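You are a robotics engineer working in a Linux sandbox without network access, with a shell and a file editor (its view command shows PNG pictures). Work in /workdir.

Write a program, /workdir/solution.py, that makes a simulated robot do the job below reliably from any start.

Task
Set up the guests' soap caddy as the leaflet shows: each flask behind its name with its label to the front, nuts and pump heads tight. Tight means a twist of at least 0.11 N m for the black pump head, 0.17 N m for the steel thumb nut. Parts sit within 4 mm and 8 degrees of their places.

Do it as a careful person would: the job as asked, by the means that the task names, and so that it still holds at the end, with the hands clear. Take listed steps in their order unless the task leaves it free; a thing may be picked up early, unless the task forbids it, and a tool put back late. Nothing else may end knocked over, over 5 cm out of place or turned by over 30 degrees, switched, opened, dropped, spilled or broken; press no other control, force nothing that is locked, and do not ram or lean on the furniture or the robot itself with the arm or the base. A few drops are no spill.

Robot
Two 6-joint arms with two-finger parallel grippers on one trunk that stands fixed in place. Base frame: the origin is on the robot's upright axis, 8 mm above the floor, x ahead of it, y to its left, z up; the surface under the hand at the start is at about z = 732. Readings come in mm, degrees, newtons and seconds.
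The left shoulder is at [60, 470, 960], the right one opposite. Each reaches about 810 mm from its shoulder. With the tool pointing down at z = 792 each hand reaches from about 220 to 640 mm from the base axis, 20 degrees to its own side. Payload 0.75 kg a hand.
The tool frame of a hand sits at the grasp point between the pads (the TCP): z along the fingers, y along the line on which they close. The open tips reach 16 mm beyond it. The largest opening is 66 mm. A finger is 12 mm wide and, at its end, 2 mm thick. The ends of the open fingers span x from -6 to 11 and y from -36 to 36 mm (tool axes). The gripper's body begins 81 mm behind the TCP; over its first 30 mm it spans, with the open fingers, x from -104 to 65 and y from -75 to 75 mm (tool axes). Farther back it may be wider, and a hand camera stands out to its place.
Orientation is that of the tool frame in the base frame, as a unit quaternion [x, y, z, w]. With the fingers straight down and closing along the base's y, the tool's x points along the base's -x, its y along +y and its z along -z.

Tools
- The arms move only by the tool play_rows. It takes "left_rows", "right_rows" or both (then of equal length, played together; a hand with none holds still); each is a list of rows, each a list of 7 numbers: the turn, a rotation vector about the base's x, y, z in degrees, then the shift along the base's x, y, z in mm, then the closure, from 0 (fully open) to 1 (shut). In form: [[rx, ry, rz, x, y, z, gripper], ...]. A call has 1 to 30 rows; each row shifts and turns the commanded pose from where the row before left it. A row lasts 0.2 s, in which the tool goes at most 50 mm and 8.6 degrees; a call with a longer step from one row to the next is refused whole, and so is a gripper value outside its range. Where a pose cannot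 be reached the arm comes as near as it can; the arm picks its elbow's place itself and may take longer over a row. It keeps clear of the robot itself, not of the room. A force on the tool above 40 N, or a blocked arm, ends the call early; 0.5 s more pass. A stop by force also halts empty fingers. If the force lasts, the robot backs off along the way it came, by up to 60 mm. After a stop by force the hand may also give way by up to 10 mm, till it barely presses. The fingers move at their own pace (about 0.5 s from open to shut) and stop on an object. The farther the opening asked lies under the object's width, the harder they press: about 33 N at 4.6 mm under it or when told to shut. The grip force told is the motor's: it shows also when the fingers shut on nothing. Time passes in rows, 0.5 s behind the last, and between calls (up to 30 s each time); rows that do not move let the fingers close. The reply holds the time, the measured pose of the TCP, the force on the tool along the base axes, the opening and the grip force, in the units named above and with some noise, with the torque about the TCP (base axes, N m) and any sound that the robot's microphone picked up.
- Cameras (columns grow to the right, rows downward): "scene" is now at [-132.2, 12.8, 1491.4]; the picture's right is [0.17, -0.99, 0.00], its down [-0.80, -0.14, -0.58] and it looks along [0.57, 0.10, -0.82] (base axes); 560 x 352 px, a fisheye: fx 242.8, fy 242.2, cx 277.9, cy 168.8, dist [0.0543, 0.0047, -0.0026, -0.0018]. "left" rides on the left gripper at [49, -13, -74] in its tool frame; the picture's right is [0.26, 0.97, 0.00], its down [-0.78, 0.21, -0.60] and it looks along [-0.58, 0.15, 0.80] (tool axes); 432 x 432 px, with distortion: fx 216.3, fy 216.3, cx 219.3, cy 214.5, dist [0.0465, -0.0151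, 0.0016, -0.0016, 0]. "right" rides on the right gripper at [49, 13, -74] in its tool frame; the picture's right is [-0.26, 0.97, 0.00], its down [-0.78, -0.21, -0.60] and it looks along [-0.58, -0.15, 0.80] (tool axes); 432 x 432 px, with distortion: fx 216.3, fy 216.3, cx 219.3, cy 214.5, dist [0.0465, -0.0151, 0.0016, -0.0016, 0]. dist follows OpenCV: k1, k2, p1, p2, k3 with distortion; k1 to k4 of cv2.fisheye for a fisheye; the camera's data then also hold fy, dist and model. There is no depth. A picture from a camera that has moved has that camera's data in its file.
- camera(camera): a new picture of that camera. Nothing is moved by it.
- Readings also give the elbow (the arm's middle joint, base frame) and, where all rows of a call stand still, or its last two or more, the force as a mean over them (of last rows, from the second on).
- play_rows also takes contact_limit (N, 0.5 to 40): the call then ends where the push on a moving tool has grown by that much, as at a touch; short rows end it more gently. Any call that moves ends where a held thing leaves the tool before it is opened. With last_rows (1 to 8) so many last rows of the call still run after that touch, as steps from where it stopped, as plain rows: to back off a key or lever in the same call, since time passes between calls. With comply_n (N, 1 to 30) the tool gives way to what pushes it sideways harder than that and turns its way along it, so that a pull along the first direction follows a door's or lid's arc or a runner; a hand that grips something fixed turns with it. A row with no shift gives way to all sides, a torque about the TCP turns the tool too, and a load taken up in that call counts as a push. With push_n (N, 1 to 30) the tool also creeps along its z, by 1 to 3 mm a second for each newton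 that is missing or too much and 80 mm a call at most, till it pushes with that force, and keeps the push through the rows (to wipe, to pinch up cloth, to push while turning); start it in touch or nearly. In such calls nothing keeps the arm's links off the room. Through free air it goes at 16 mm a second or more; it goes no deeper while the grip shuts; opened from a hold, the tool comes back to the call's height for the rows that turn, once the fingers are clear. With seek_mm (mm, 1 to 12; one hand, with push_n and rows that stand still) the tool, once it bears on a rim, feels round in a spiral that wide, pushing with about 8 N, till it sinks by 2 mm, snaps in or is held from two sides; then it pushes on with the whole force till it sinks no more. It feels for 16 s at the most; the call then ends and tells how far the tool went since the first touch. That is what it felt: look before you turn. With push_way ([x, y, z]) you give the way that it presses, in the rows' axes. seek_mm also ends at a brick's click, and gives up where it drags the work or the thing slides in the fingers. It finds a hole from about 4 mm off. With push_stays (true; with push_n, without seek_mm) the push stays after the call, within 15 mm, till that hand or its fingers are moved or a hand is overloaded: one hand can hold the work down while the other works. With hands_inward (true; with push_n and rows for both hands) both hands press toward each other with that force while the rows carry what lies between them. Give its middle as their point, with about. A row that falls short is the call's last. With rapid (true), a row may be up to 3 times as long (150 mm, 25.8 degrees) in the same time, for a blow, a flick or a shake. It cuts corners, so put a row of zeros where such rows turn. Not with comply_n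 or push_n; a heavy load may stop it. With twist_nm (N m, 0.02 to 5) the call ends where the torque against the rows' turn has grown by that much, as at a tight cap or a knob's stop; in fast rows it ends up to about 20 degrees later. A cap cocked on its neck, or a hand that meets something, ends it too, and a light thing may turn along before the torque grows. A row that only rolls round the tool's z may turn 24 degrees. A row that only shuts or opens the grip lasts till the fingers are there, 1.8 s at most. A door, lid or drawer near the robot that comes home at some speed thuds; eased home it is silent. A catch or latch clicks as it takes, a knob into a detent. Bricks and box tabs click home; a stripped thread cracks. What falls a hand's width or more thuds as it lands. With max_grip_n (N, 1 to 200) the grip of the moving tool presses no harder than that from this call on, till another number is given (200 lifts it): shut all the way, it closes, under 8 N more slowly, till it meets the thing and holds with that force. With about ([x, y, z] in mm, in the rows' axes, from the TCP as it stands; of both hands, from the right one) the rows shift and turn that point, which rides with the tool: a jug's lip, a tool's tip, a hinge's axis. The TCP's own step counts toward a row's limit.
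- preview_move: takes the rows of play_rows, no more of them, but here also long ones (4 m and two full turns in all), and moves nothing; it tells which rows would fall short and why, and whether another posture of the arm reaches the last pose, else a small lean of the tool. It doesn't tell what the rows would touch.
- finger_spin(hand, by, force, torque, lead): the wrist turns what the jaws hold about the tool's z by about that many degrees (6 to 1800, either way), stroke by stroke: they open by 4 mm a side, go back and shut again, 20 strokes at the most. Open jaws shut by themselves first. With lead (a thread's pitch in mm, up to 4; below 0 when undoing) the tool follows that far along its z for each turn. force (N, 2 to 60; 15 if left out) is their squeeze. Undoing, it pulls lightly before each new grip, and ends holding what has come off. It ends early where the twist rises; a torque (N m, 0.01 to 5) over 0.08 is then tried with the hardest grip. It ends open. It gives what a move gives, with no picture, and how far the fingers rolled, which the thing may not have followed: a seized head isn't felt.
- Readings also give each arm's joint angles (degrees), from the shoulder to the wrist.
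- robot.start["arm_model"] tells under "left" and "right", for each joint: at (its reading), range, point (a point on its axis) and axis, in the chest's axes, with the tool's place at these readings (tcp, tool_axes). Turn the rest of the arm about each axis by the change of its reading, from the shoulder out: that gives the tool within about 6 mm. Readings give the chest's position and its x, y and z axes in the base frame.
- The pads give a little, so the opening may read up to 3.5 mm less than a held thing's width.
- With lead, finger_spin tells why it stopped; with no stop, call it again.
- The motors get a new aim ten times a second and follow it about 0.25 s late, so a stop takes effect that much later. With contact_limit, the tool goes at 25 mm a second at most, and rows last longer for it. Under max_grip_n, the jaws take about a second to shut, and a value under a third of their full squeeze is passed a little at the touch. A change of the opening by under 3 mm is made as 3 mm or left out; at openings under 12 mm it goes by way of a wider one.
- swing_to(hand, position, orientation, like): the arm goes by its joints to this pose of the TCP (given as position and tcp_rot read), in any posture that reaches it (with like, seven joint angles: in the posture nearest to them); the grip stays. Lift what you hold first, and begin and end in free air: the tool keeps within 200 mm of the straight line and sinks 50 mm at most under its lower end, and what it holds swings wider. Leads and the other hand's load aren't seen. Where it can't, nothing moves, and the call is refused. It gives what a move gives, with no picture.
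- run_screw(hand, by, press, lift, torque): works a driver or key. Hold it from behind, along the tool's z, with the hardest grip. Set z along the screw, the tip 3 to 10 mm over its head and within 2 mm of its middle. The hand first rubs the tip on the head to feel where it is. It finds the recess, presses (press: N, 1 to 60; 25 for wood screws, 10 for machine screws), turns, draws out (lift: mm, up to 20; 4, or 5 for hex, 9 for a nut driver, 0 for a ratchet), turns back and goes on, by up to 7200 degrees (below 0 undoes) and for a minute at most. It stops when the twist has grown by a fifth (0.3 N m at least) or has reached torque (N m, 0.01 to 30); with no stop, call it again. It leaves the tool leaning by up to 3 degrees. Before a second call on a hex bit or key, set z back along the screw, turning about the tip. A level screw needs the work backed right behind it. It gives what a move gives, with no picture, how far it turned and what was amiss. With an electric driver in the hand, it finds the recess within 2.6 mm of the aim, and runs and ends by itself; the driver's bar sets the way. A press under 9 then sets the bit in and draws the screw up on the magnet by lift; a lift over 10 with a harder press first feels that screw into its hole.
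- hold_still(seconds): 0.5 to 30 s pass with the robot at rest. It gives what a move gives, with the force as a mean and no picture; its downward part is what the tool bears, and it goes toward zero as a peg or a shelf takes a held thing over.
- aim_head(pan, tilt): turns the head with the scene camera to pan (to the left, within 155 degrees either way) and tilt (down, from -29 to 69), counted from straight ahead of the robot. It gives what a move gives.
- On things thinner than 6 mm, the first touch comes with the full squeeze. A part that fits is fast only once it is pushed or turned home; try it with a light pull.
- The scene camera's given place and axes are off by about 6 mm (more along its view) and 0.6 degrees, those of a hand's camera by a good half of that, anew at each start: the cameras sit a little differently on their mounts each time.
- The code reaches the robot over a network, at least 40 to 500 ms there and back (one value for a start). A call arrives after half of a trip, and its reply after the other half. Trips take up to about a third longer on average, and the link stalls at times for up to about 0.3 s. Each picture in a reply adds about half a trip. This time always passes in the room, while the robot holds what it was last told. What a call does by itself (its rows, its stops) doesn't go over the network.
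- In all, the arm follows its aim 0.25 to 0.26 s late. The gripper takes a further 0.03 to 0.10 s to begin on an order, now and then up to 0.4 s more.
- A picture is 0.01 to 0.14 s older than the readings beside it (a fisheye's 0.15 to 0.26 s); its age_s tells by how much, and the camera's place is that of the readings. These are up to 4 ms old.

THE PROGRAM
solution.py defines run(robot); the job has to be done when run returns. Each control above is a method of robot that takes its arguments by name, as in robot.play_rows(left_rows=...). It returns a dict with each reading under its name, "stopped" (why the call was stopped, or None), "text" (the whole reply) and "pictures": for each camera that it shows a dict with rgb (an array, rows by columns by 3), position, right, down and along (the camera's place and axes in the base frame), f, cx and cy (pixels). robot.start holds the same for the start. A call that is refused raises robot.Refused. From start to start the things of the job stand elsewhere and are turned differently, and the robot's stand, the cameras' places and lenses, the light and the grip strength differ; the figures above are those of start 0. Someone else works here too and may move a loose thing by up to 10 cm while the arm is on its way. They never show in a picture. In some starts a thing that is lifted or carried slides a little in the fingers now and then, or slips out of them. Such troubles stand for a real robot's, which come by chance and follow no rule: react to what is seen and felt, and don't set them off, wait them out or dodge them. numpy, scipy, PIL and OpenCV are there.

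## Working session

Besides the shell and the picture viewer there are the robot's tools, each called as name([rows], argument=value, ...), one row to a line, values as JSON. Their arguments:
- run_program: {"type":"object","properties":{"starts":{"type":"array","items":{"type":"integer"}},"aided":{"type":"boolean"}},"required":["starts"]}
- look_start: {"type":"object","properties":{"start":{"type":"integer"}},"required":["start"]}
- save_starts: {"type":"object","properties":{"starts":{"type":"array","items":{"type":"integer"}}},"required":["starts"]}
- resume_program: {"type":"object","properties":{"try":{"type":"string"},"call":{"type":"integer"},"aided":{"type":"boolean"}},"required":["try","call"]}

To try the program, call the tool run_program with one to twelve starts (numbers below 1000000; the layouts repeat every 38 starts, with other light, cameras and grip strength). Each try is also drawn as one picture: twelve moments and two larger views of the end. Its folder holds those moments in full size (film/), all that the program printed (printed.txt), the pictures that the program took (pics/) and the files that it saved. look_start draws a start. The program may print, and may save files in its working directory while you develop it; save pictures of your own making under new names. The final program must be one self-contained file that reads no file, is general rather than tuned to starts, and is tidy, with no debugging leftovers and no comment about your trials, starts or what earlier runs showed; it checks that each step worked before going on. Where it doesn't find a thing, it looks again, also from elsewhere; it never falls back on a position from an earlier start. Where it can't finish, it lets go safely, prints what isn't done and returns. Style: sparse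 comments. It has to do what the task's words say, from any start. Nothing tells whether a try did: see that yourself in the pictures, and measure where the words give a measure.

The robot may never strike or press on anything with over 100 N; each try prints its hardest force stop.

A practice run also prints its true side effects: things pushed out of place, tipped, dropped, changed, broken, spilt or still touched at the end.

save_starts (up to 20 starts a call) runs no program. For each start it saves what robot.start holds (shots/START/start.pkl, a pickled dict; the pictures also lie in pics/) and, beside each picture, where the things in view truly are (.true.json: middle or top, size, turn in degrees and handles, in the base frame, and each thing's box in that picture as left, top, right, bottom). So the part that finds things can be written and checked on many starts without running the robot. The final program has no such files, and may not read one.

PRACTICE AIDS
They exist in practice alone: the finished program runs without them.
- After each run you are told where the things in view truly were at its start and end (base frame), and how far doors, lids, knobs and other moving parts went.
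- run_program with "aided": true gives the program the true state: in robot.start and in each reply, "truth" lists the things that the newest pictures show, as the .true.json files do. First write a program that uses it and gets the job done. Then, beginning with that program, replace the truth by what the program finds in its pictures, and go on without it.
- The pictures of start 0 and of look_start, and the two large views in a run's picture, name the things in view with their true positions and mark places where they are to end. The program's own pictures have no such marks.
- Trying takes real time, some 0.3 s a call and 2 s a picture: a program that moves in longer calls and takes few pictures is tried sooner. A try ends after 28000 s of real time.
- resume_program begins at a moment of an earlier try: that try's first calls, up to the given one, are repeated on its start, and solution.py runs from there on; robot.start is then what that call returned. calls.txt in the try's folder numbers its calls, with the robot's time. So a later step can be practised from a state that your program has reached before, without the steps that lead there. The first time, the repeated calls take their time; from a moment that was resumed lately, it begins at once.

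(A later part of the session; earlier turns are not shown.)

View /workdir/pics/m.png

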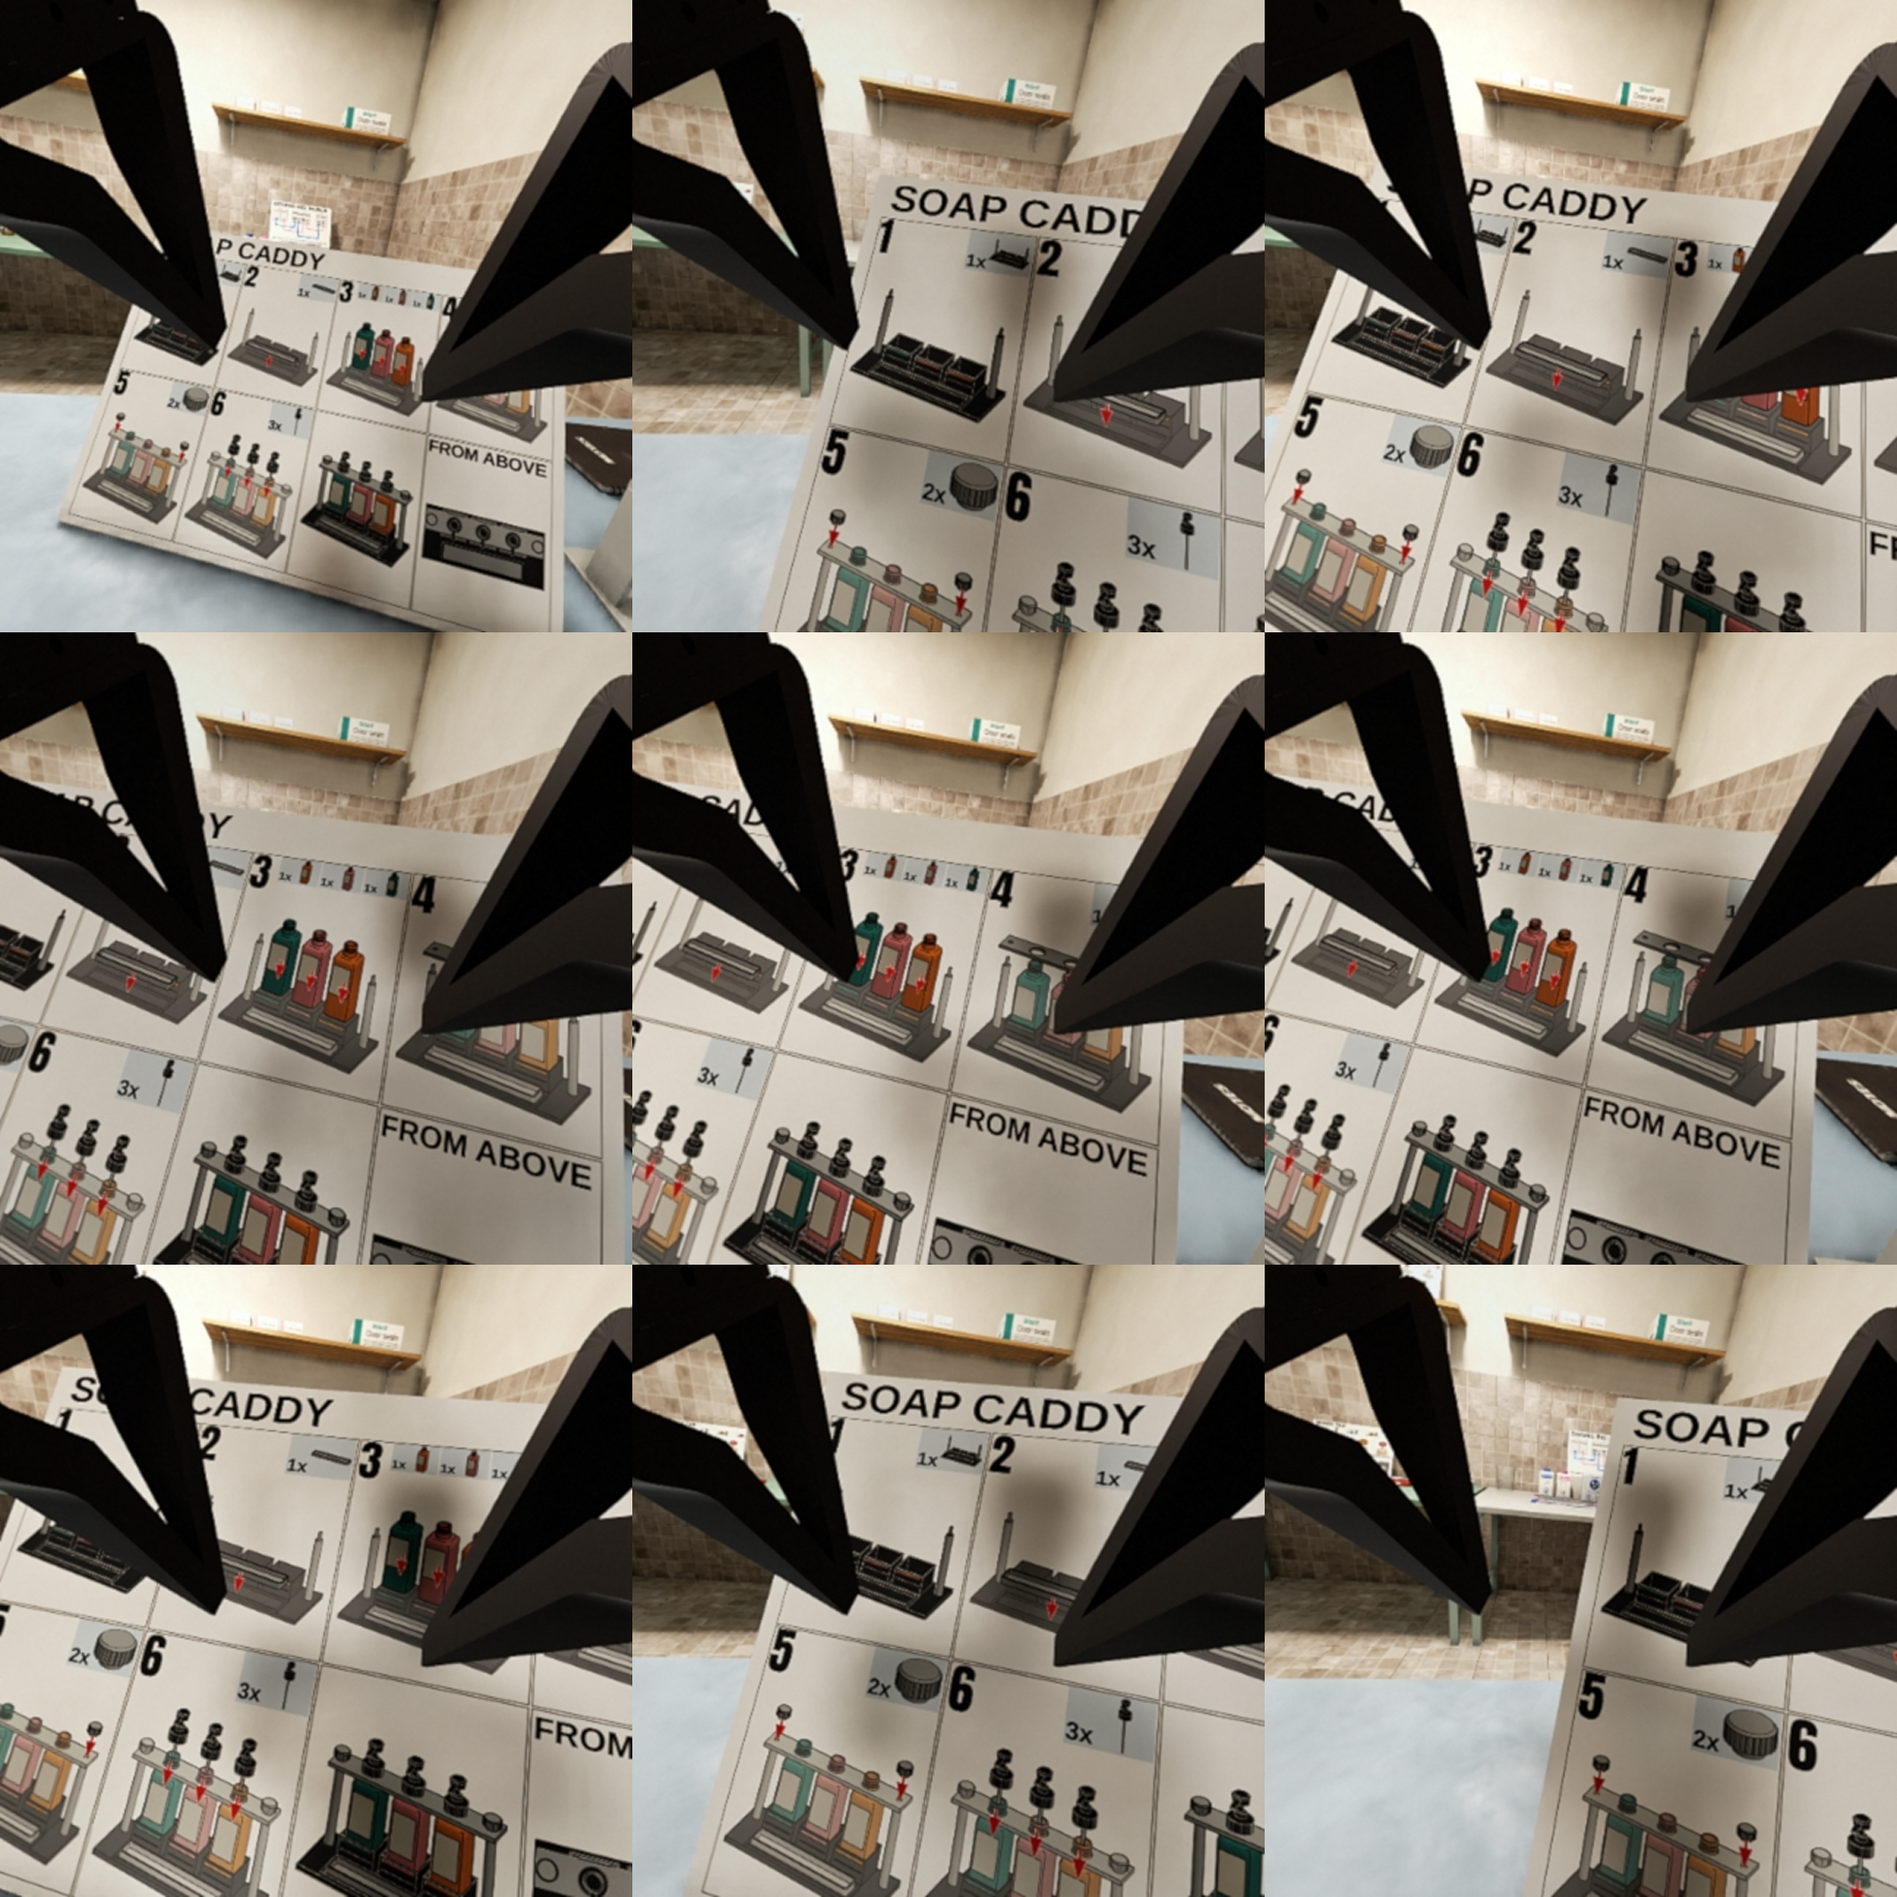

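View /workdir/runs/004_start1/film.png

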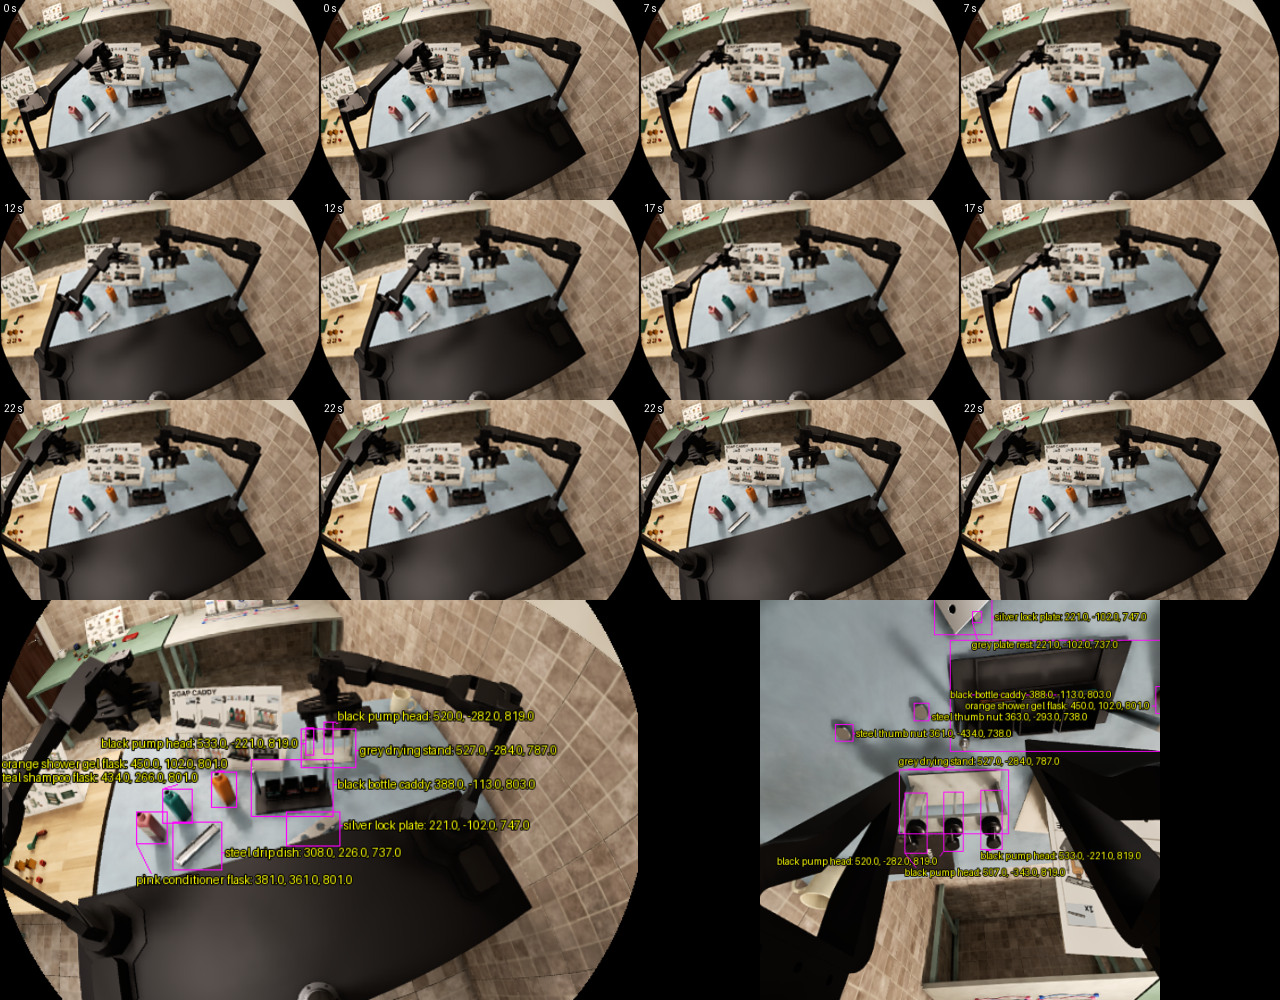

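```bash
cd /workdir && python3 - <<'E'
import pickle,numpy as np,json
np.set_printoptions(suppress=True,linewidth=200,precision=1)
from scipy.spatial.transform import Rotation as Rot
for s in range(0,40,4):
    d=pickle.load(open(f'shots/{s}/start.pkl','rb'))
    for h in('left','right'):
        m=d['arm_model'][h]; P=np.array(m['point'])
        p=d['pictures'][h]; R=Rot.from_quat(d[h+'_tcp_rot']).as_matrix()
        print(s,h,P[1],np.linalg.norm(P[3]-P[1]).round(1),np.linalg.norm(P[5]-P[3]).round(1),np.linalg.norm(P[5]-m['tcp']).round(1),R.T@(p['position']-d[h+'_position']),(R.T@p['along']*100),p['f'],p['fy'],p['cx'],p['cy'],list(p['dist']))
print()
for s in range(38):
    T={}
    for c in ['scene','left','right']:
        for t in json.load(open(f'shots/{s}/pics/000_{c}.true.json'))['things']:
            T[(t['name'],tuple(t['centre']))]=t
    o=f'{s:2d} '
    L=np.array([60,470]);Rr=np.array([60,-470])
    D=lambda p:f'{np.linalg.norm(p-L):.0f}/{np.linalg.norm(p-Rr):.0f}'
    for key in ['bottle caddy','flask','dish','lock','nut','pump']:
      o+=' | '+key[-5:]
      for t in T.values():
        if key not in t['name']: continue
        c=np.array(t['centre'][:2]); a=np.radians(t['yaw']); ex=np.array([np.cos(a),np.sin(a)]); ey=np.array([-ex[1],ex[0]])
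        if 'caddy' in key: o+=' '+' '.join(D(c+ey*28+ex*k) for k in(-110,0,110))
        elif key in('flask','dish'): o+=f' {np.linalg.norm(c-L):.0f}'
        elif key=='lock': o+=' '+D(c)
        else: o+=f' {np.linalg.norm(c-Rr):.0f}'
    print(o)
E
```

```text
0 left [ 60. 470.   0.] 305.8 300.0 199.7 [ 48.6 -12.6 -74.4] [-57.6  15.4  80.3] 216.3 216.3 219.3 214.5 [np.float64(0.0465), np.float64(-0.0151), np.float64(0.0016), np.float64(-0.0016), np.float64(0.0)]
0 right [  60. -470.    0.] 305.9 300.0 199.7 [ 49.6  13.5 -73.4] [-57.7 -15.4  80.2] 216.3 216.3 219.3 214.5 [np.float64(0.0465), np.float64(-0.0151), np.float64(0.0016), np.float64(-0.0016), np.float64(0.0)]
4 left [ 60. 470.   0.] 305.9 300.0 199.7 [ 48.4 -12.5 -74.4] [-57.6  15.4  80.3] 216.3 216.3 219.3 214.5 [np.float64(0.0465), np.float64(-0.0151), np.float64(0.0016), np.float64(-0.0016), np.float64(0.0)]
4 right [  60. -470.    0.] 305.8 300.0 199.7 [ 49.5  13.6 -73.2] [-57.5 -15.2  80.4] 216.3 216.3 219.3 214.5 [np.float64(0.0465), np.float64(-0.0151), np.float64(0.0016), np.float64(-0.0016), np.float64(0.0)]
8 left [ 60. 470.   0.] 305.9 300.0 199.7 [ 48.2 -12.5 -74.4] [-57.5  15.2  80.4] 216.3 216.3 219.3 214.5 [np.float64(0.0465), np.float64(-0.0151), np.float64(0.0016), np.float64(-0.0016), np.float64(0.0)]
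8 right [  60. -470.    0.] 305.8 300.1 199.7 [ 49.6  13.5 -73.3] [-57.7 -15.4  80.2] 216.3 216.3 219.3 214.5 [np.float64(0.0465), np.float64(-0.0151), np.float64(0.0016), np.float64(-0.0016), np.float64(0.0)]
12 left [ 60. 470.   0.] 305.8 300.0 199.7 [ 48.  -12.5 -74.4] [-57.6  15.3  80.3] 216.3 216.3 219.3 214.5 [np.float64(0.0465), np.float64(-0.0151), np.float64(0.0016), np.float64(-0.0016), np.float64(0.0)]
12 right [  60. -470.    0.] 305.8 300.0 199.8 [ 49.3  13.4 -73.5] [-57.7 -15.2  80.2] 216.3 216.3 219.3 214.5 [np.float64(0.0465), np.float64(-0.0151), np.float64(0.0016), np.float64(-0.0016), np.float64(0.0)]
16 left [ 60. 470.   0.] 305.8 300.0 199.7 [ 48.5 -12.8 -74.3] [-57.6  15.4  80.3] 216.3 216.3 219.3 214.5 [np.float64(0.0465), np.float64(-0.0151), np.float64(0.0016), np.float64(-0.0016), np.float64(0.0)]
16 right [  60. -470.    0.] 305.9 300.0 199.7 [ 49.5  13.4 -73.4] [-57.5 -15.3  80.3] 216.3 216.3 219.3 214.5 [np.float64(0.0465), np.float64(-0.0151), np.float64(0.0016), np.float64(-0.0016), np.float64(0.0)]
20 left [ 60. 470.   0.] 305.9 300.0 199.7 [ 48.  -12.3 -74.2] [-57.7  15.6  80.2] 216.3 216.3 219.3 214.5 [np.float64(0.0465), np.float64(-0.0151), np.float64(0.0016), np.float64(-0.0016), np.float64(0.0)]
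20 right [  60. -470.    0.] 305.8 300.0 199.7 [ 49.4  13.5 -73.3] [-57.6 -15.2  80.3] 216.3 216.3 219.3 214.5 [np.float64(0.0465), np.float64(-0.0151), np.float64(0.0016), np.float64(-0.0016), np.float64(0.0)]
24 left [ 60. 470.   0.] 305.9 300.0 199.7 [ 48.4 -12.5 -74.2] [-57.7  15.5  80.2] 216.3 216.3 219.3 214.5 [np.float64(0.0465), np.float64(-0.0151), np.float64(0.0016), np.float64(-0.0016), np.float64(0.0)]
24 right [  60. -470.    0.] 305.8 300.0 199.7 [ 49.4  13.2 -73.5] [-57.5 -15.1  80.4] 216.3 216.3 219.3 214.5 [np.float64(0.0465), np.float64(-0.0151), np.float64(0.0016), np.float64(-0.0016), np.float64(0.0)]
28 left [ 60. 470.   0.] 305.9 300.1 199.8 [ 48.1 -12.3 -74.3] [-57.4  15.3  80.4] 216.3 216.3 219.3 214.5 [np.float64(0.0465), np.float64(-0.0151), np.float64(0.0016), np.float64(-0.0016), np.float64(0.0)]
28 right [  60. -470.    0.] 305.9 300.0 199.7 [ 49.3  13.3 -73.6] [-57.4 -15.2  80.5] 216.3 216.3 219.3 214.5 [np.float64(0.0465), np.float64(-0.0151), np.float64(0.0016), np.float64(-0.0016), np.float64(0.0)]
32 left [ 60. 470.   0.] 305.8 300.0 199.7 [ 48.3 -12.4 -74.2] [-57.6  15.5  80.3] 216.3 216.3 219.3 214.5 [np.float64(0.0465), np.float64(-0.0151), np.float64(0.0016), np.float64(-0.0016), np.float64(0.0)]
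32 right [  60. -470.    0.] 305.9 300.0 199.8 [ 49.7  13.1 -73.5] [-57.8 -15.2  80.2] 216.3 216.3 219.3 214.5 [np.float64(0.0465), np.float64(-0.0151), np.float64(0.0016), np.float64(-0.0016), np.float64(0.0)]
36 left [ 60. 470.   0.] 305.9 299.9 199.8 [ 48.3 -12.6 -74.4] [-57.6  15.3  80.3] 216.3 216.3 219.3 214.5 [np.float64(0.0465), np.float64(-0.0151), np.float64(0.0016), np.float64(-0.0016), np.float64(0.0)]
36 right [  60. -470.    0.] 305.9 300.0 199.7 [ 49.6  13.3 -73.7] [-57.7 -15.4  80.2] 216.3 216.3 219.3 214.5 [np.float64(0.0465), np.float64(-0.0151), np.float64(0.0016), np.float64(-0.0016), np.float64(0.0)]

 0  | caddy 710/561 654/659 613/760 | flask 465 469 525 | dish 332 | lock 552/569 | nut 374 339 | pump 493 448 407
 1  | caddy 610/594 687/500 772/414 | flask 426 339 536 | dish 348 | lock 594/402 | nut 351 303 | pump 535 497 465
 2  | caddy 456/833 515/738 588/647 | flask 423 286 317 | dish 245 | lock 388/638 | nut 486 579 | pump 689 642 598
 3  | caddy 427/788 526/730 629/685 | flask 346 273 334 | dish 221 | lock 421/604 | nut 476 546 | pump 621 594 573
 4  | caddy 495/688 593/618 695/561 | flask 530 428 451 | dish 307 | lock 488/527 | nut 351 380 | pump 550 502 458
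 5  | caddy 637/661 681/556 740/455 | flask 648 587 496 | dish 323 | lock 544/456 | nut 316 | pump 386 379 382
 6  | caddy 593/752 670/676 756/610 | flask 585 435 600 | dish 333 | lock 523/555 | nut 426 392 | pump 491 486 482
 7  | caddy 498/859 578/793 667/737 | flask 513 287 435 | dish 341 | lock 422/666 | nut 592 | pump 673 667 667
 8  | caddy 603/671 686/592 776/525 | flask 502 456 555 | dish 374 | lock 556/498 | nut 318 329 | pump 414 384 361
 9  | caddy 760/406 659/478 562/562 | flask 617 481 488 | dish 427 | lock 608/410 | nut 303 | pump 391 373 366
10  | caddy 523/744 575/641 642/541 | flask 319 461 604 | dish 536 | lock 445/572 | nut 438 342 | pump 520 474 434
11  | caddy 455/780 553/721 654/674 | flask 410 305 378 | dish 177 | lock 371/652 | nut 509 436 | pump 555 525 501
12  | caddy 606/688 690/612 780/548 | flask 439 378 524 | dish 424 | lock 646/413 | nut 452 359 | pump 529 506 492
13  | caddy 476/700 570/622 670/555 | flask 461 337 484 | dish 249 | lock 459/533 | nut 378 314 | pump 541 493 446
14  | caddy 527/763 598/675 680/594 | flask 409 421 513 | dish 292 | lock 403/668 | nut 483 397 | pump 600 560 523
15  | caddy 542/737 639/681 739/638 | flask 583 478 428 | dish 415 | lock 566/530 | nut 503 493 | pump 552 576 594
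16  | caddy 470/742 550/652 638/569 | flask 401 374 557 | dish 227 | lock 426/605 | nut 406 405 | pump 604 569 540
17  | caddy 530/684 618/603 713/533 | flask 419 451 539 | dish 299 | lock 589/448 | nut 481 267 | pump 564 533 479
18  | caddy 575/751 659/680 749/621 | flask 494 501 598 | dish 418 | lock 561/517 | nut 470 342 | pump 621 584 552
19  | caddy 649/705 701/608 764/515 | flask 477 592 660 | dish 360 | lock 550/526 | nut 380 270 | pump 415 377 347
20  | caddy 509/844 562/751 630/662 | flask 341 421 424 | dish 537 | lock 450/620 | nut 496 441 | pump 640 601 565
21  | caddy 633/765 667/662 715/562 | flask 359 417 488 | dish 299 | lock 555/537 | nut 471 379 | pump 632 591 554
22  | caddy 517/812 577/721 651/635 | flask 480 396 609 | dish 335 | lock 512/589 | nut 437 421 | pump 542 503 468
23  | caddy 470/733 561/655 657/587 | flask 365 348 410 | dish 264 | lock 405/598 | nut 388 453 | pump 553 536 526
24  | caddy 702/612 738/506 789/403 | flask 621 420 540 | dish 418 | lock 537/510 | nut 320 335 | pump 387 374 372
25  | caddy 621/724 704/654 794/597 | flask 463 368 562 | dish 337 | lock 542/559 | nut 371 336 | pump 569 583 602
26  | caddy 633/686 672/581 725/477 | flask 603 480 455 | dish 398 | lock 552/489 | nut 297 294 | pump 481 429 378
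27  | caddy 718/740 752/641 801/546 | flask 481 626 481 | dish 359 | lock 551/589 | nut 431 319 | pump 489 447 409
28  | caddy 554/778 597/676 657/577 | flask 343 241 374 | dish 255 | lock 499/545 | nut 456 352 | pump 544 524 511
29  | caddy 531/784 611/709 699/643 | flask 359 286 442 | dish 485 | lock 519/566 | nut 504 371 | pump 574 551 535
30  | caddy 604/666 710/631 816/613 | flask 673 575 531 | dish 365 | lock 658/459 | nut 338 428 | pump 553 564 581
31  | caddy 486/761 544/659 616/561 | flask 352 520 430 | dish 569 | lock 466/551 | nut 397 470 | pump 553 499 448
32  | caddy 516/805 567/706 633/611 | flask 359 450 546 | dish 249 | lock 442/603 | nut 508 379 | pump 629 599 551
33  | caddy 518/675 600/584 691/500 | flask 325 359 470 | dish 642 | lock 520/492 | nut 470 340 | pump 413 396 388
34  | caddy 507/718 587/629 675/548 | flask 398 465 343 | dish 520 | lock 489/517 | nut 507 338 | pump 449 420 398
35  | caddy 609/766 653/667 711/571 | flask 608 407 596 | dish 356 | lock 546/571 | nut 372 326 | pump 402 333 291
36  | caddy 493/735 583/661 680/598 | flask 399 385 450 | dish 290 | lock 511/520 | nut 472 385 | pump 561 547 541
37  | caddy 681/675 723/573 778/475 | flask 586 500 693 | dish 379 | lock 574/472 | nut 349 334 | pump 486 431 447
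```

```bash
cd /workdir && cat > dev/lib0.py <<'E'
import numpy as np, pickle, time
from scipy.spatial.transform import Rotation as Rot
np.set_printoptions(suppress=True,linewidth=200,precision=2)
DOWN=np.diag([-1.,1,-1])
def Rz(a): return Rot.from_euler('z',a,degrees=True).as_matrix()
def Ry(a): return Rot.from_euler('y',a,degrees=True).as_matrix()
def Rx(a): return Rot.from_euler('x',a,degrees=True).as_matrix()
def rv(R): return Rot.from_matrix(R).as_rotvec(degrees=True)
def Rv(v): return Rot.from_rotvec(v,degrees=True).as_matrix()
def A(*x): return np.array(x,float)
SH={'left':A(60,470,960),'right':A(60,-470,960)}
CAM={'left':A(49,-13,-74),'right':A(49,13,-74)}
def ik(h,p,R):
    sg=1 if h=='right' else -1
    w=p-R[:,2]*199.7-SH[h]; d=np.linalg.norm(w)
    if d>603: return None
    az=np.degrees(np.arctan2(w[1],w[0])); el=np.degrees(np.arctan2(np.hypot(w[0],w[1]),w[2]))
    a=np.degrees(np.arccos((305.9**2+d*d-300**2)/(2*305.9*d))); b=np.degrees(np.arccos((300**2+d*d-305.9**2)/(600*d)))
    q2=el-a-11.3; q4=el+b-q2
    M=(Rz(az)@Ry(q2+q4)).T@R
    q5,q6,q7=Rot.from_matrix(M).as_euler('ZYZ',degrees=True)
    return A(sg*az,q2,0,q4,sg*q5,q6,sg*q7)
def okq(q): return q is not None and -104<q[1]<70 and q[5]<125 and abs(q[6])<173 and abs(q[4])<173
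class Bot:
    def __init__(s,robot):
        s.robot=robot; s.r=robot.start; s.g={'left':0,'right':0}; s.shots=[]; s.truth={}; s.note(robot.start)
    def note(s,r):
        if 'left_position' in r: s.r=r
        if 'truth' in r:
            T=r['truth']
            s.lasttruth=T
    def pose(s,h): return np.array(s.r[h+'_position']),Rot.from_quat(s.r[h+'_tcp_rot']).as_matrix()
    def call(s,name,**k):
        r=getattr(s.robot,name)(**k); s.note(r); return r
    def rows(s,h,rows,**k):
        return s.call('play_rows',**{h+'_rows':[[float(x) for x in r] for r in rows]},**k)
    def rel(s,h,d,w=(0,0,0),step=30,**k):
        d=np.array(d,float); w=np.array(w,float)
        n=int(max(np.linalg.norm(d)/step,np.linalg.norm(w)/8))+1
        rows=[[*(w/n),*(d/n),s.g[h]]]*n
        for i in range(0,n,30):
            r=s.rows(h,rows[i:i+30],**k)
            if r['stopped']: print('STOP',r['stopped']); break
        return r
    def move(s,h,p,R,it=1,**k):
        for i in range(it):
            p0,R0=s.pose(h)
            r=s.rel(h,np.array(p)-p0,rv(R@R0.T),**k)
        return r
    def grip(s,h,g,**k):
        s.g[h]=g
        return s.rows(h,[[0]*6+[g]]*2,**k)
    def st(s,h,tag=''):
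        r=s.r; p,R=s.pose(h)
        print(tag,'t',r['time'],h,p,rv(R@DOWN.T),'F',r[h+'_wrist_force'],'T',r[h+'_torque'],'w',r[h+'_grip_width'],r[h+'_grip_force'],r['stopped'],extra(r))
    def snap(s,h,tag=''):
        r=s.call('camera',camera=h)
        s.shots.append(dict(tag=tag,hand=h,pic=r['pictures'][h],r={k:v for k,v in s.r.items() if k not in('pictures',)},truth=r.get('truth')))
        pickle.dump(s.shots[-1],open('shots.pkl','ab'))
        return s.shots[-1]
    def viewpose(s,h,target,dist,yaw,tilt):
        R=Rz(yaw)@Ry(-tilt)@DOWN
        d=A(-0.3,0.08 if h=='left' else -0.08,0.95)
        return np.array(target)-R@(d*dist+CAM[h]),R
    def view(s,h,target,dist,yaw,tilt,tag='',zmin=0):
        p,R=s.viewpose(h,target,dist,yaw,tilt)
        if not okq(ik(h,p,R)) or p[2]<zmin: print('skip',tag,p,ik(h,p,R)); return
        s.move(h,p,R); return s.snap(h,tag)
STD=('time','left_','right_','chest','head pan','left joints','right joints')
def extra(r): return [l for l in r['text'].split('\n') if not l.startswith(STD)]
def loadshots(path):
    out=[]
    with open(path,'rb') as f:
        while True:
            try: out.append(pickle.load(f))
            except EOFError: return out
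E
cat > dev/mont.py <<'E'
import sys,cv2,numpy as np,glob
sys.path.insert(0,'/workdir/dev')
from lib0 import *
run=sorted(glob.glob(f'/workdir/runs/{sys.argv[1]}*'))[-1]
S=loadshots(run+'/shots.pkl')
idx=eval(sys.argv[2]) if len(sys.argv)>2 else range(len(S))
sc=float(sys.argv[3]) if len(sys.argv)>3 else 1
nc=int(sys.argv[4]) if len(sys.argv)>4 else 4
gam=float(sys.argv[5]) if len(sys.argv)>5 else 0.7
top=int(sys.argv[6]) if len(sys.argv)>6 else 0
ims=[]
for i in idx:
    if i>=len(S): break
    im=S[i]['pic']['rgb'][::-1,::-1,::-1][top:]
    if S[i]['hand']=='scene': im=cv2.resize(S[i]['pic']['rgb'][:,104:456,::-1],(432,432))[:432-top]
    im=(255*(im/255.)**gam).astype(np.uint8)
    im=cv2.resize(im,None,fx=sc,fy=sc,interpolation=cv2.INTER_CUBIC)
    cv2.putText(im,f"{i} {S[i]['tag']}",(3,14),0,.5,(0,255,255),1); ims.append(im)
while len(ims)%nc: ims.append(ims[0]*0)
cv2.imwrite('/workdir/pics/m.png',np.vstack([np.hstack(ims[i:i+nc]) for i in range(0,len(ims),nc)]))
print(len(S))
E
cat > solution.py <<'E'
import sys; sys.path.insert(0,'/workdir/dev')
from lib0 import *
def run(robot):
    b=Bot(robot); h='right'
    print(type(robot.start['truth']), str(robot.start['truth'])[:600])
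    c=A(388,-113,730); Y=Rz(-101)
    for loc,dist,yaw,tilt in [((0,0,30),260,-11,0),((0,0,30),260,-11,-17),((0,0,30),250,-11,22),((0,0,30),280,60,10),((0,0,30),270,130,-5),((0,0,30),270,169,-10),((0,0,30),270,169,10),
        ((110,28,135),135,80,-10),((110,28,135),135,80,30),((110,28,135),125,80,55),((60,20,40),180,0,10),((0,0,30),170,-11,20),((0,28,30),150,-11,-15)]:
        b.view(h,c+Y@loc,dist,yaw,tilt,'caddy')
    b.rel(h,[0,0,150])
    for dist,yaw,tilt in[(200,0,0),(125,0,0),(130,10,40)]:
        b.view(h,A(363,-293,742),dist,yaw,tilt,'nut')
    b.rel(h,[0,0,200])
    for dist,yaw,tilt in[(220,-12,0),(150,-12,-15),(140,-12,20),(150,-12,50),(200,20,50),(160,70,30)]:
        b.view(h,A(527,-284,868),dist,yaw,tilt,'pump')
    b.rel(h,[0,0,100])
    h='left'
    for dist,yaw,tilt in[(220,-12,0),(140,-12,-15),(140,-12,20),(170,-12,50)]:
        b.view(h,A(381,361,850),dist,yaw,tilt,'flask')
    b.rel(h,[0,0,100])
    for dist,yaw,tilt in[(290,33,0),(290,-57,0),(170,33,0),(130,33,-15)]:
        b.view(h,A(308,226,737),dist,yaw,tilt,'dish')
    b.rel(h,[0,0,200])
    h='right'
    for dist,yaw,tilt in[(290,112,0),(200,112,0),(200,150,0),(200,190,0)]:
        b.view(h,A(221,-102,747),dist,yaw,tilt,'plate')
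    b.rel(h,[0,0,100])
E
```

```text
(no output)
```

run_program(starts=[1], aided=true)

```text
start 1: the program ran to its end; ended at 91 s after 74 calls; force stops 0; side effects: none; picture: runs/005_start1/film.png
truly, at the start (base frame, mm): black bottle caddy middle [388.0, -113.0, 803.0], turned -101.0 degrees; steel drip dish middle [308.0, 226.0, 737.0], turned -57.0 degrees; teal shampoo flask middle [434.0, 266.0, 801.0], turned 44.0 degrees; pink conditioner flask middle [381.0, 361.0, 801.0], turned -102.0 degrees; orange shower gel flask middle [450.0, 102.0, 801.0], turned 33.0 degrees; silver lock plate middle [221.0, -102.0, 747.0], turned -68.0 degrees; steel thumb nut middle [363.0, -293.0, 738.0], turned -73.0 degrees; steel thumb nut middle [361.0, -434.0, 738.0], turned 162.0 degrees; black pump head middle [533.0, -221.0, 819.0], turned -102.0 degrees; black pump head middle [520.0, -282.0, 819.0], turned -102.0 degrees; black pump head middle [507.0, -343.0, 819.0], turned -102.0 degrees; grey drying stand middle [527.0, -284.0, 787.0], turned -102.0 degrees; grey plate rest middle [221.0, -102.0, 737.0], turned -68.0 degrees; soap caddy leaflet middle [675.0, 52.0, 863.0], turned -112.0 degrees
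truly, at the end (base frame, mm): black bottle caddy middle [386.0, -108.0, 803.0], turned -102.0 degrees; steel drip dish middle [308.0, 226.0, 737.0], turned -57.0 degrees; teal shampoo flask middle [434.0, 265.0, 801.0], turned 45.0 degrees; pink conditioner flask middle [381.0, 361.0, 801.0], turned -102.0 degrees; orange shower gel flask middle [450.0, 102.0, 801.0], turned 33.0 degrees; silver lock plate middle [221.0, -102.0, 747.0], turned -68.0 degrees; grey plate rest middle [221.0, -102.0, 737.0], turned -68.0 degrees; grey drying stand middle [527.0, -284.0, 787.0], turned -102.0 degrees; soap caddy leaflet middle [675.0, 52.0, 863.0], turned -112.0 degrees
<class 'list'> [{'name': 'black bottle caddy', 'centre': [388.0, -113.0, 803.0], 'size': [252.0, 110.0, 146.0], 'yaw': -101.0, 'tilt': 0, 'foot_top_z': [730.0, 876.0]}, {'name': 'steel drip dish', 'centre': [308.0, 226.0, 737.0], 'size': [170.0, 36.0, 14.0], 'yaw': -57.0, 'tilt': 0, 'foot_top_z': [730.0, 744.0]}, {'name': 'teal shampoo flask', 'centre': [434.0, 266.0, 801.0], 'size': [45.0, 45.0, 142.0], 'yaw': 44.0, 'tilt': 0, 'foot_top_z': [730.0, 872.0]}, {'name': 'pink conditioner flask', 'centre': [381.0, 361.0, 801.0], 'size': [45.0, 45.0, 142.0], 'yaw': -102.0, 'tilt': 0, 'foot_top_z': [730.0, 872.0]}
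```

```bash
cd /workdir && python3 dev/mont.py 005 "range(12)" 1.15 4 0.55
```

```text
34
```

View /workdir/pics/m.png

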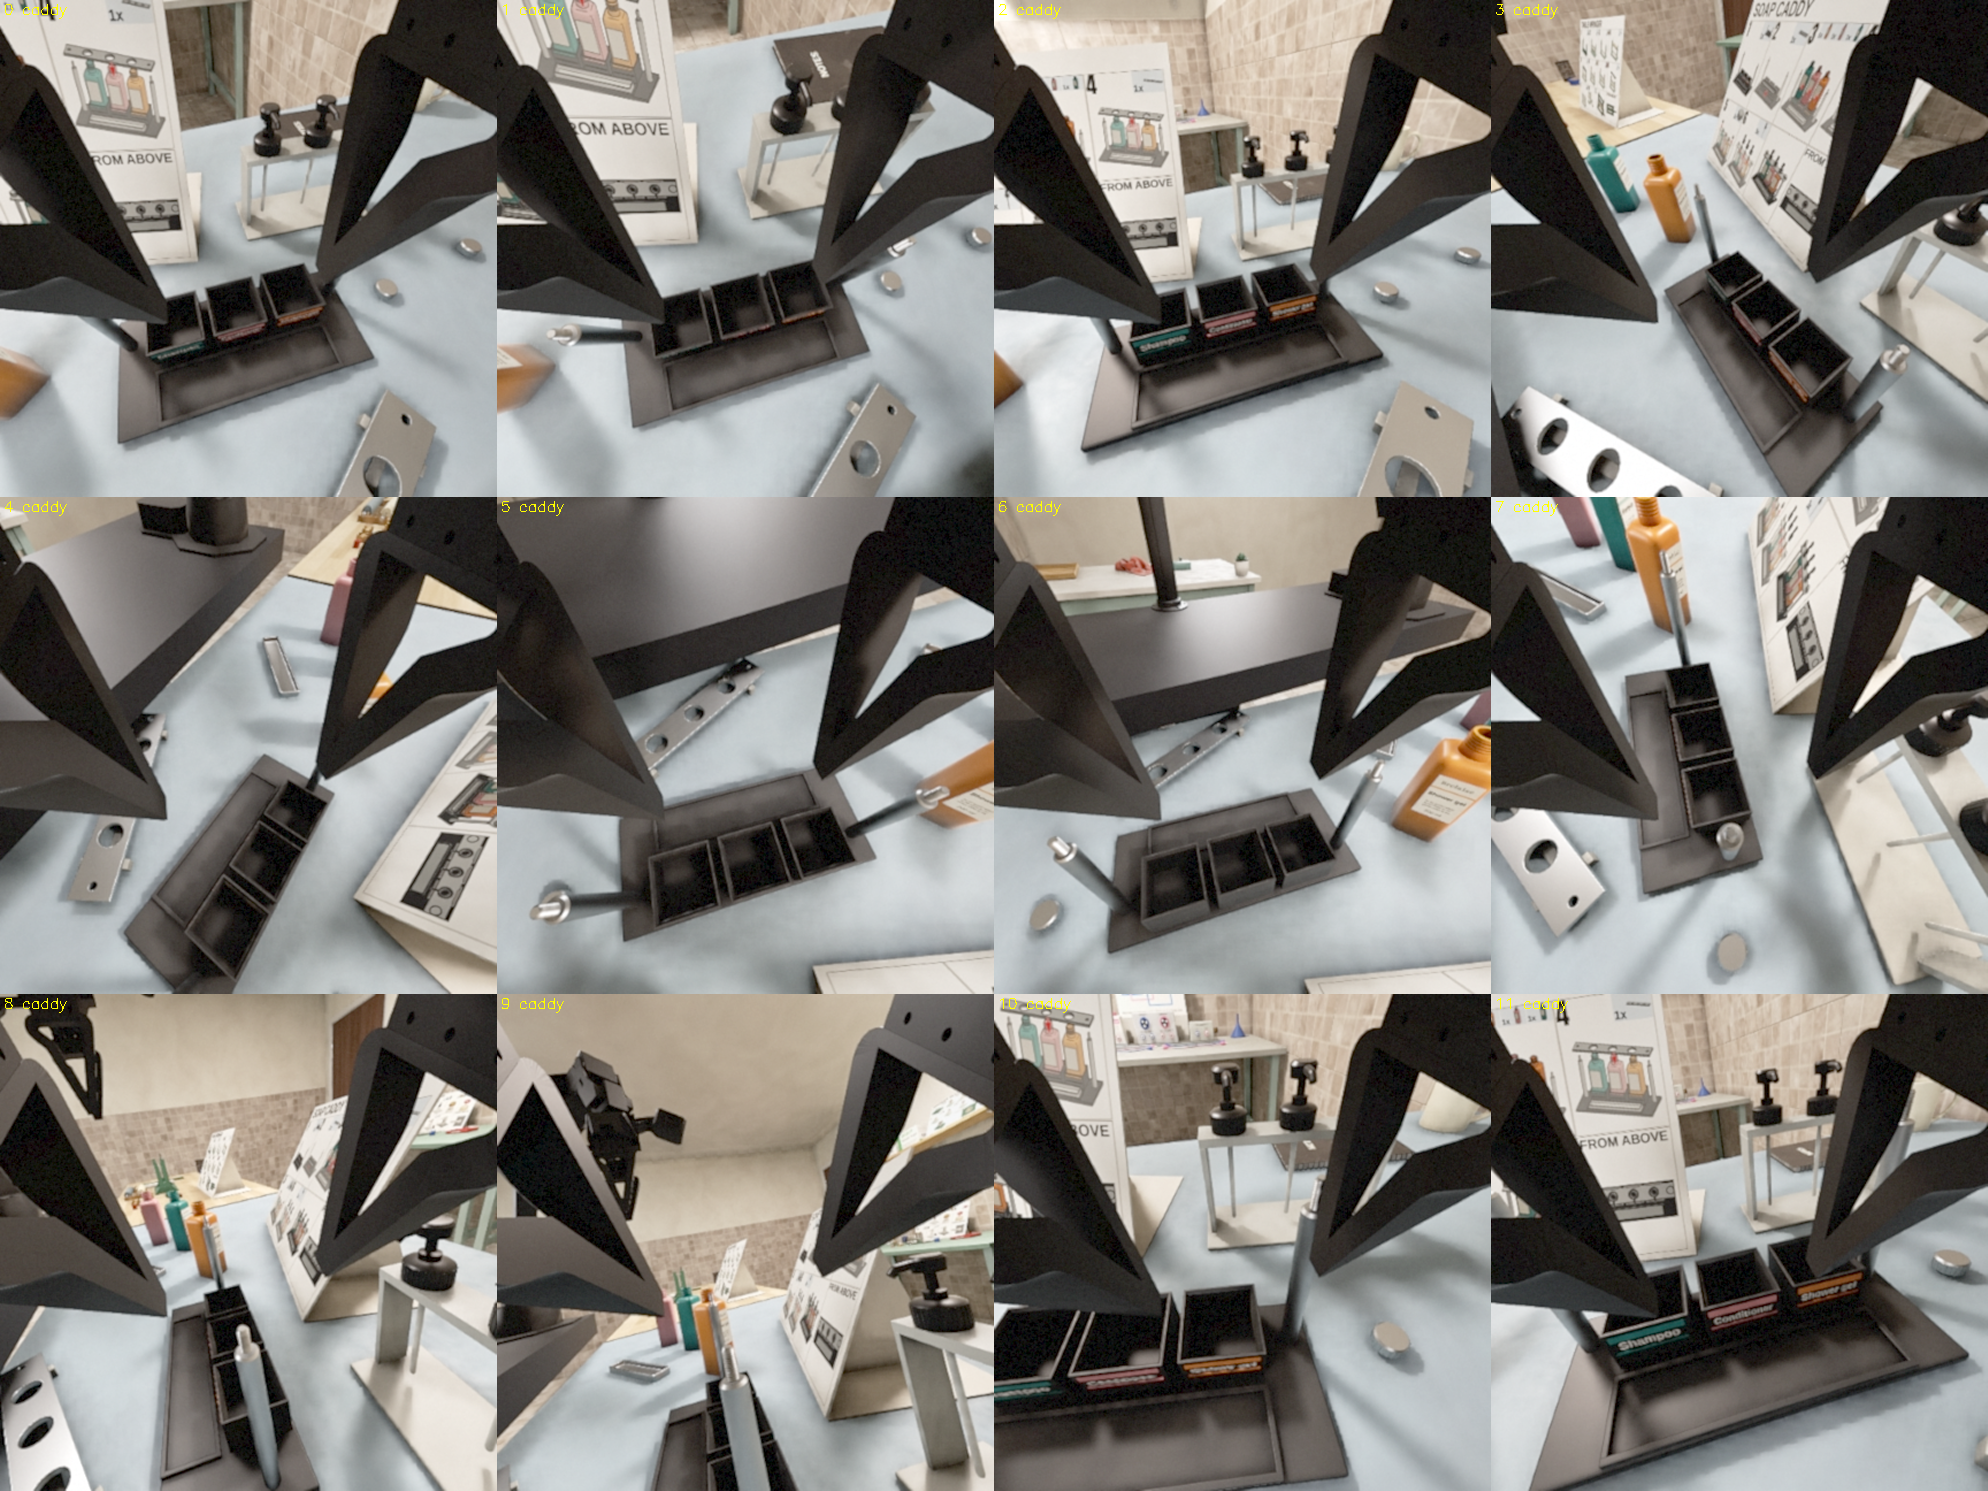

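```bash
cd /workdir && python3 dev/mont.py 005 "[14,15,16,17,18,19,21,23,24,25,26,28,29,30,31,33]" 1.1 4 0.65 60
```

```text
34
```

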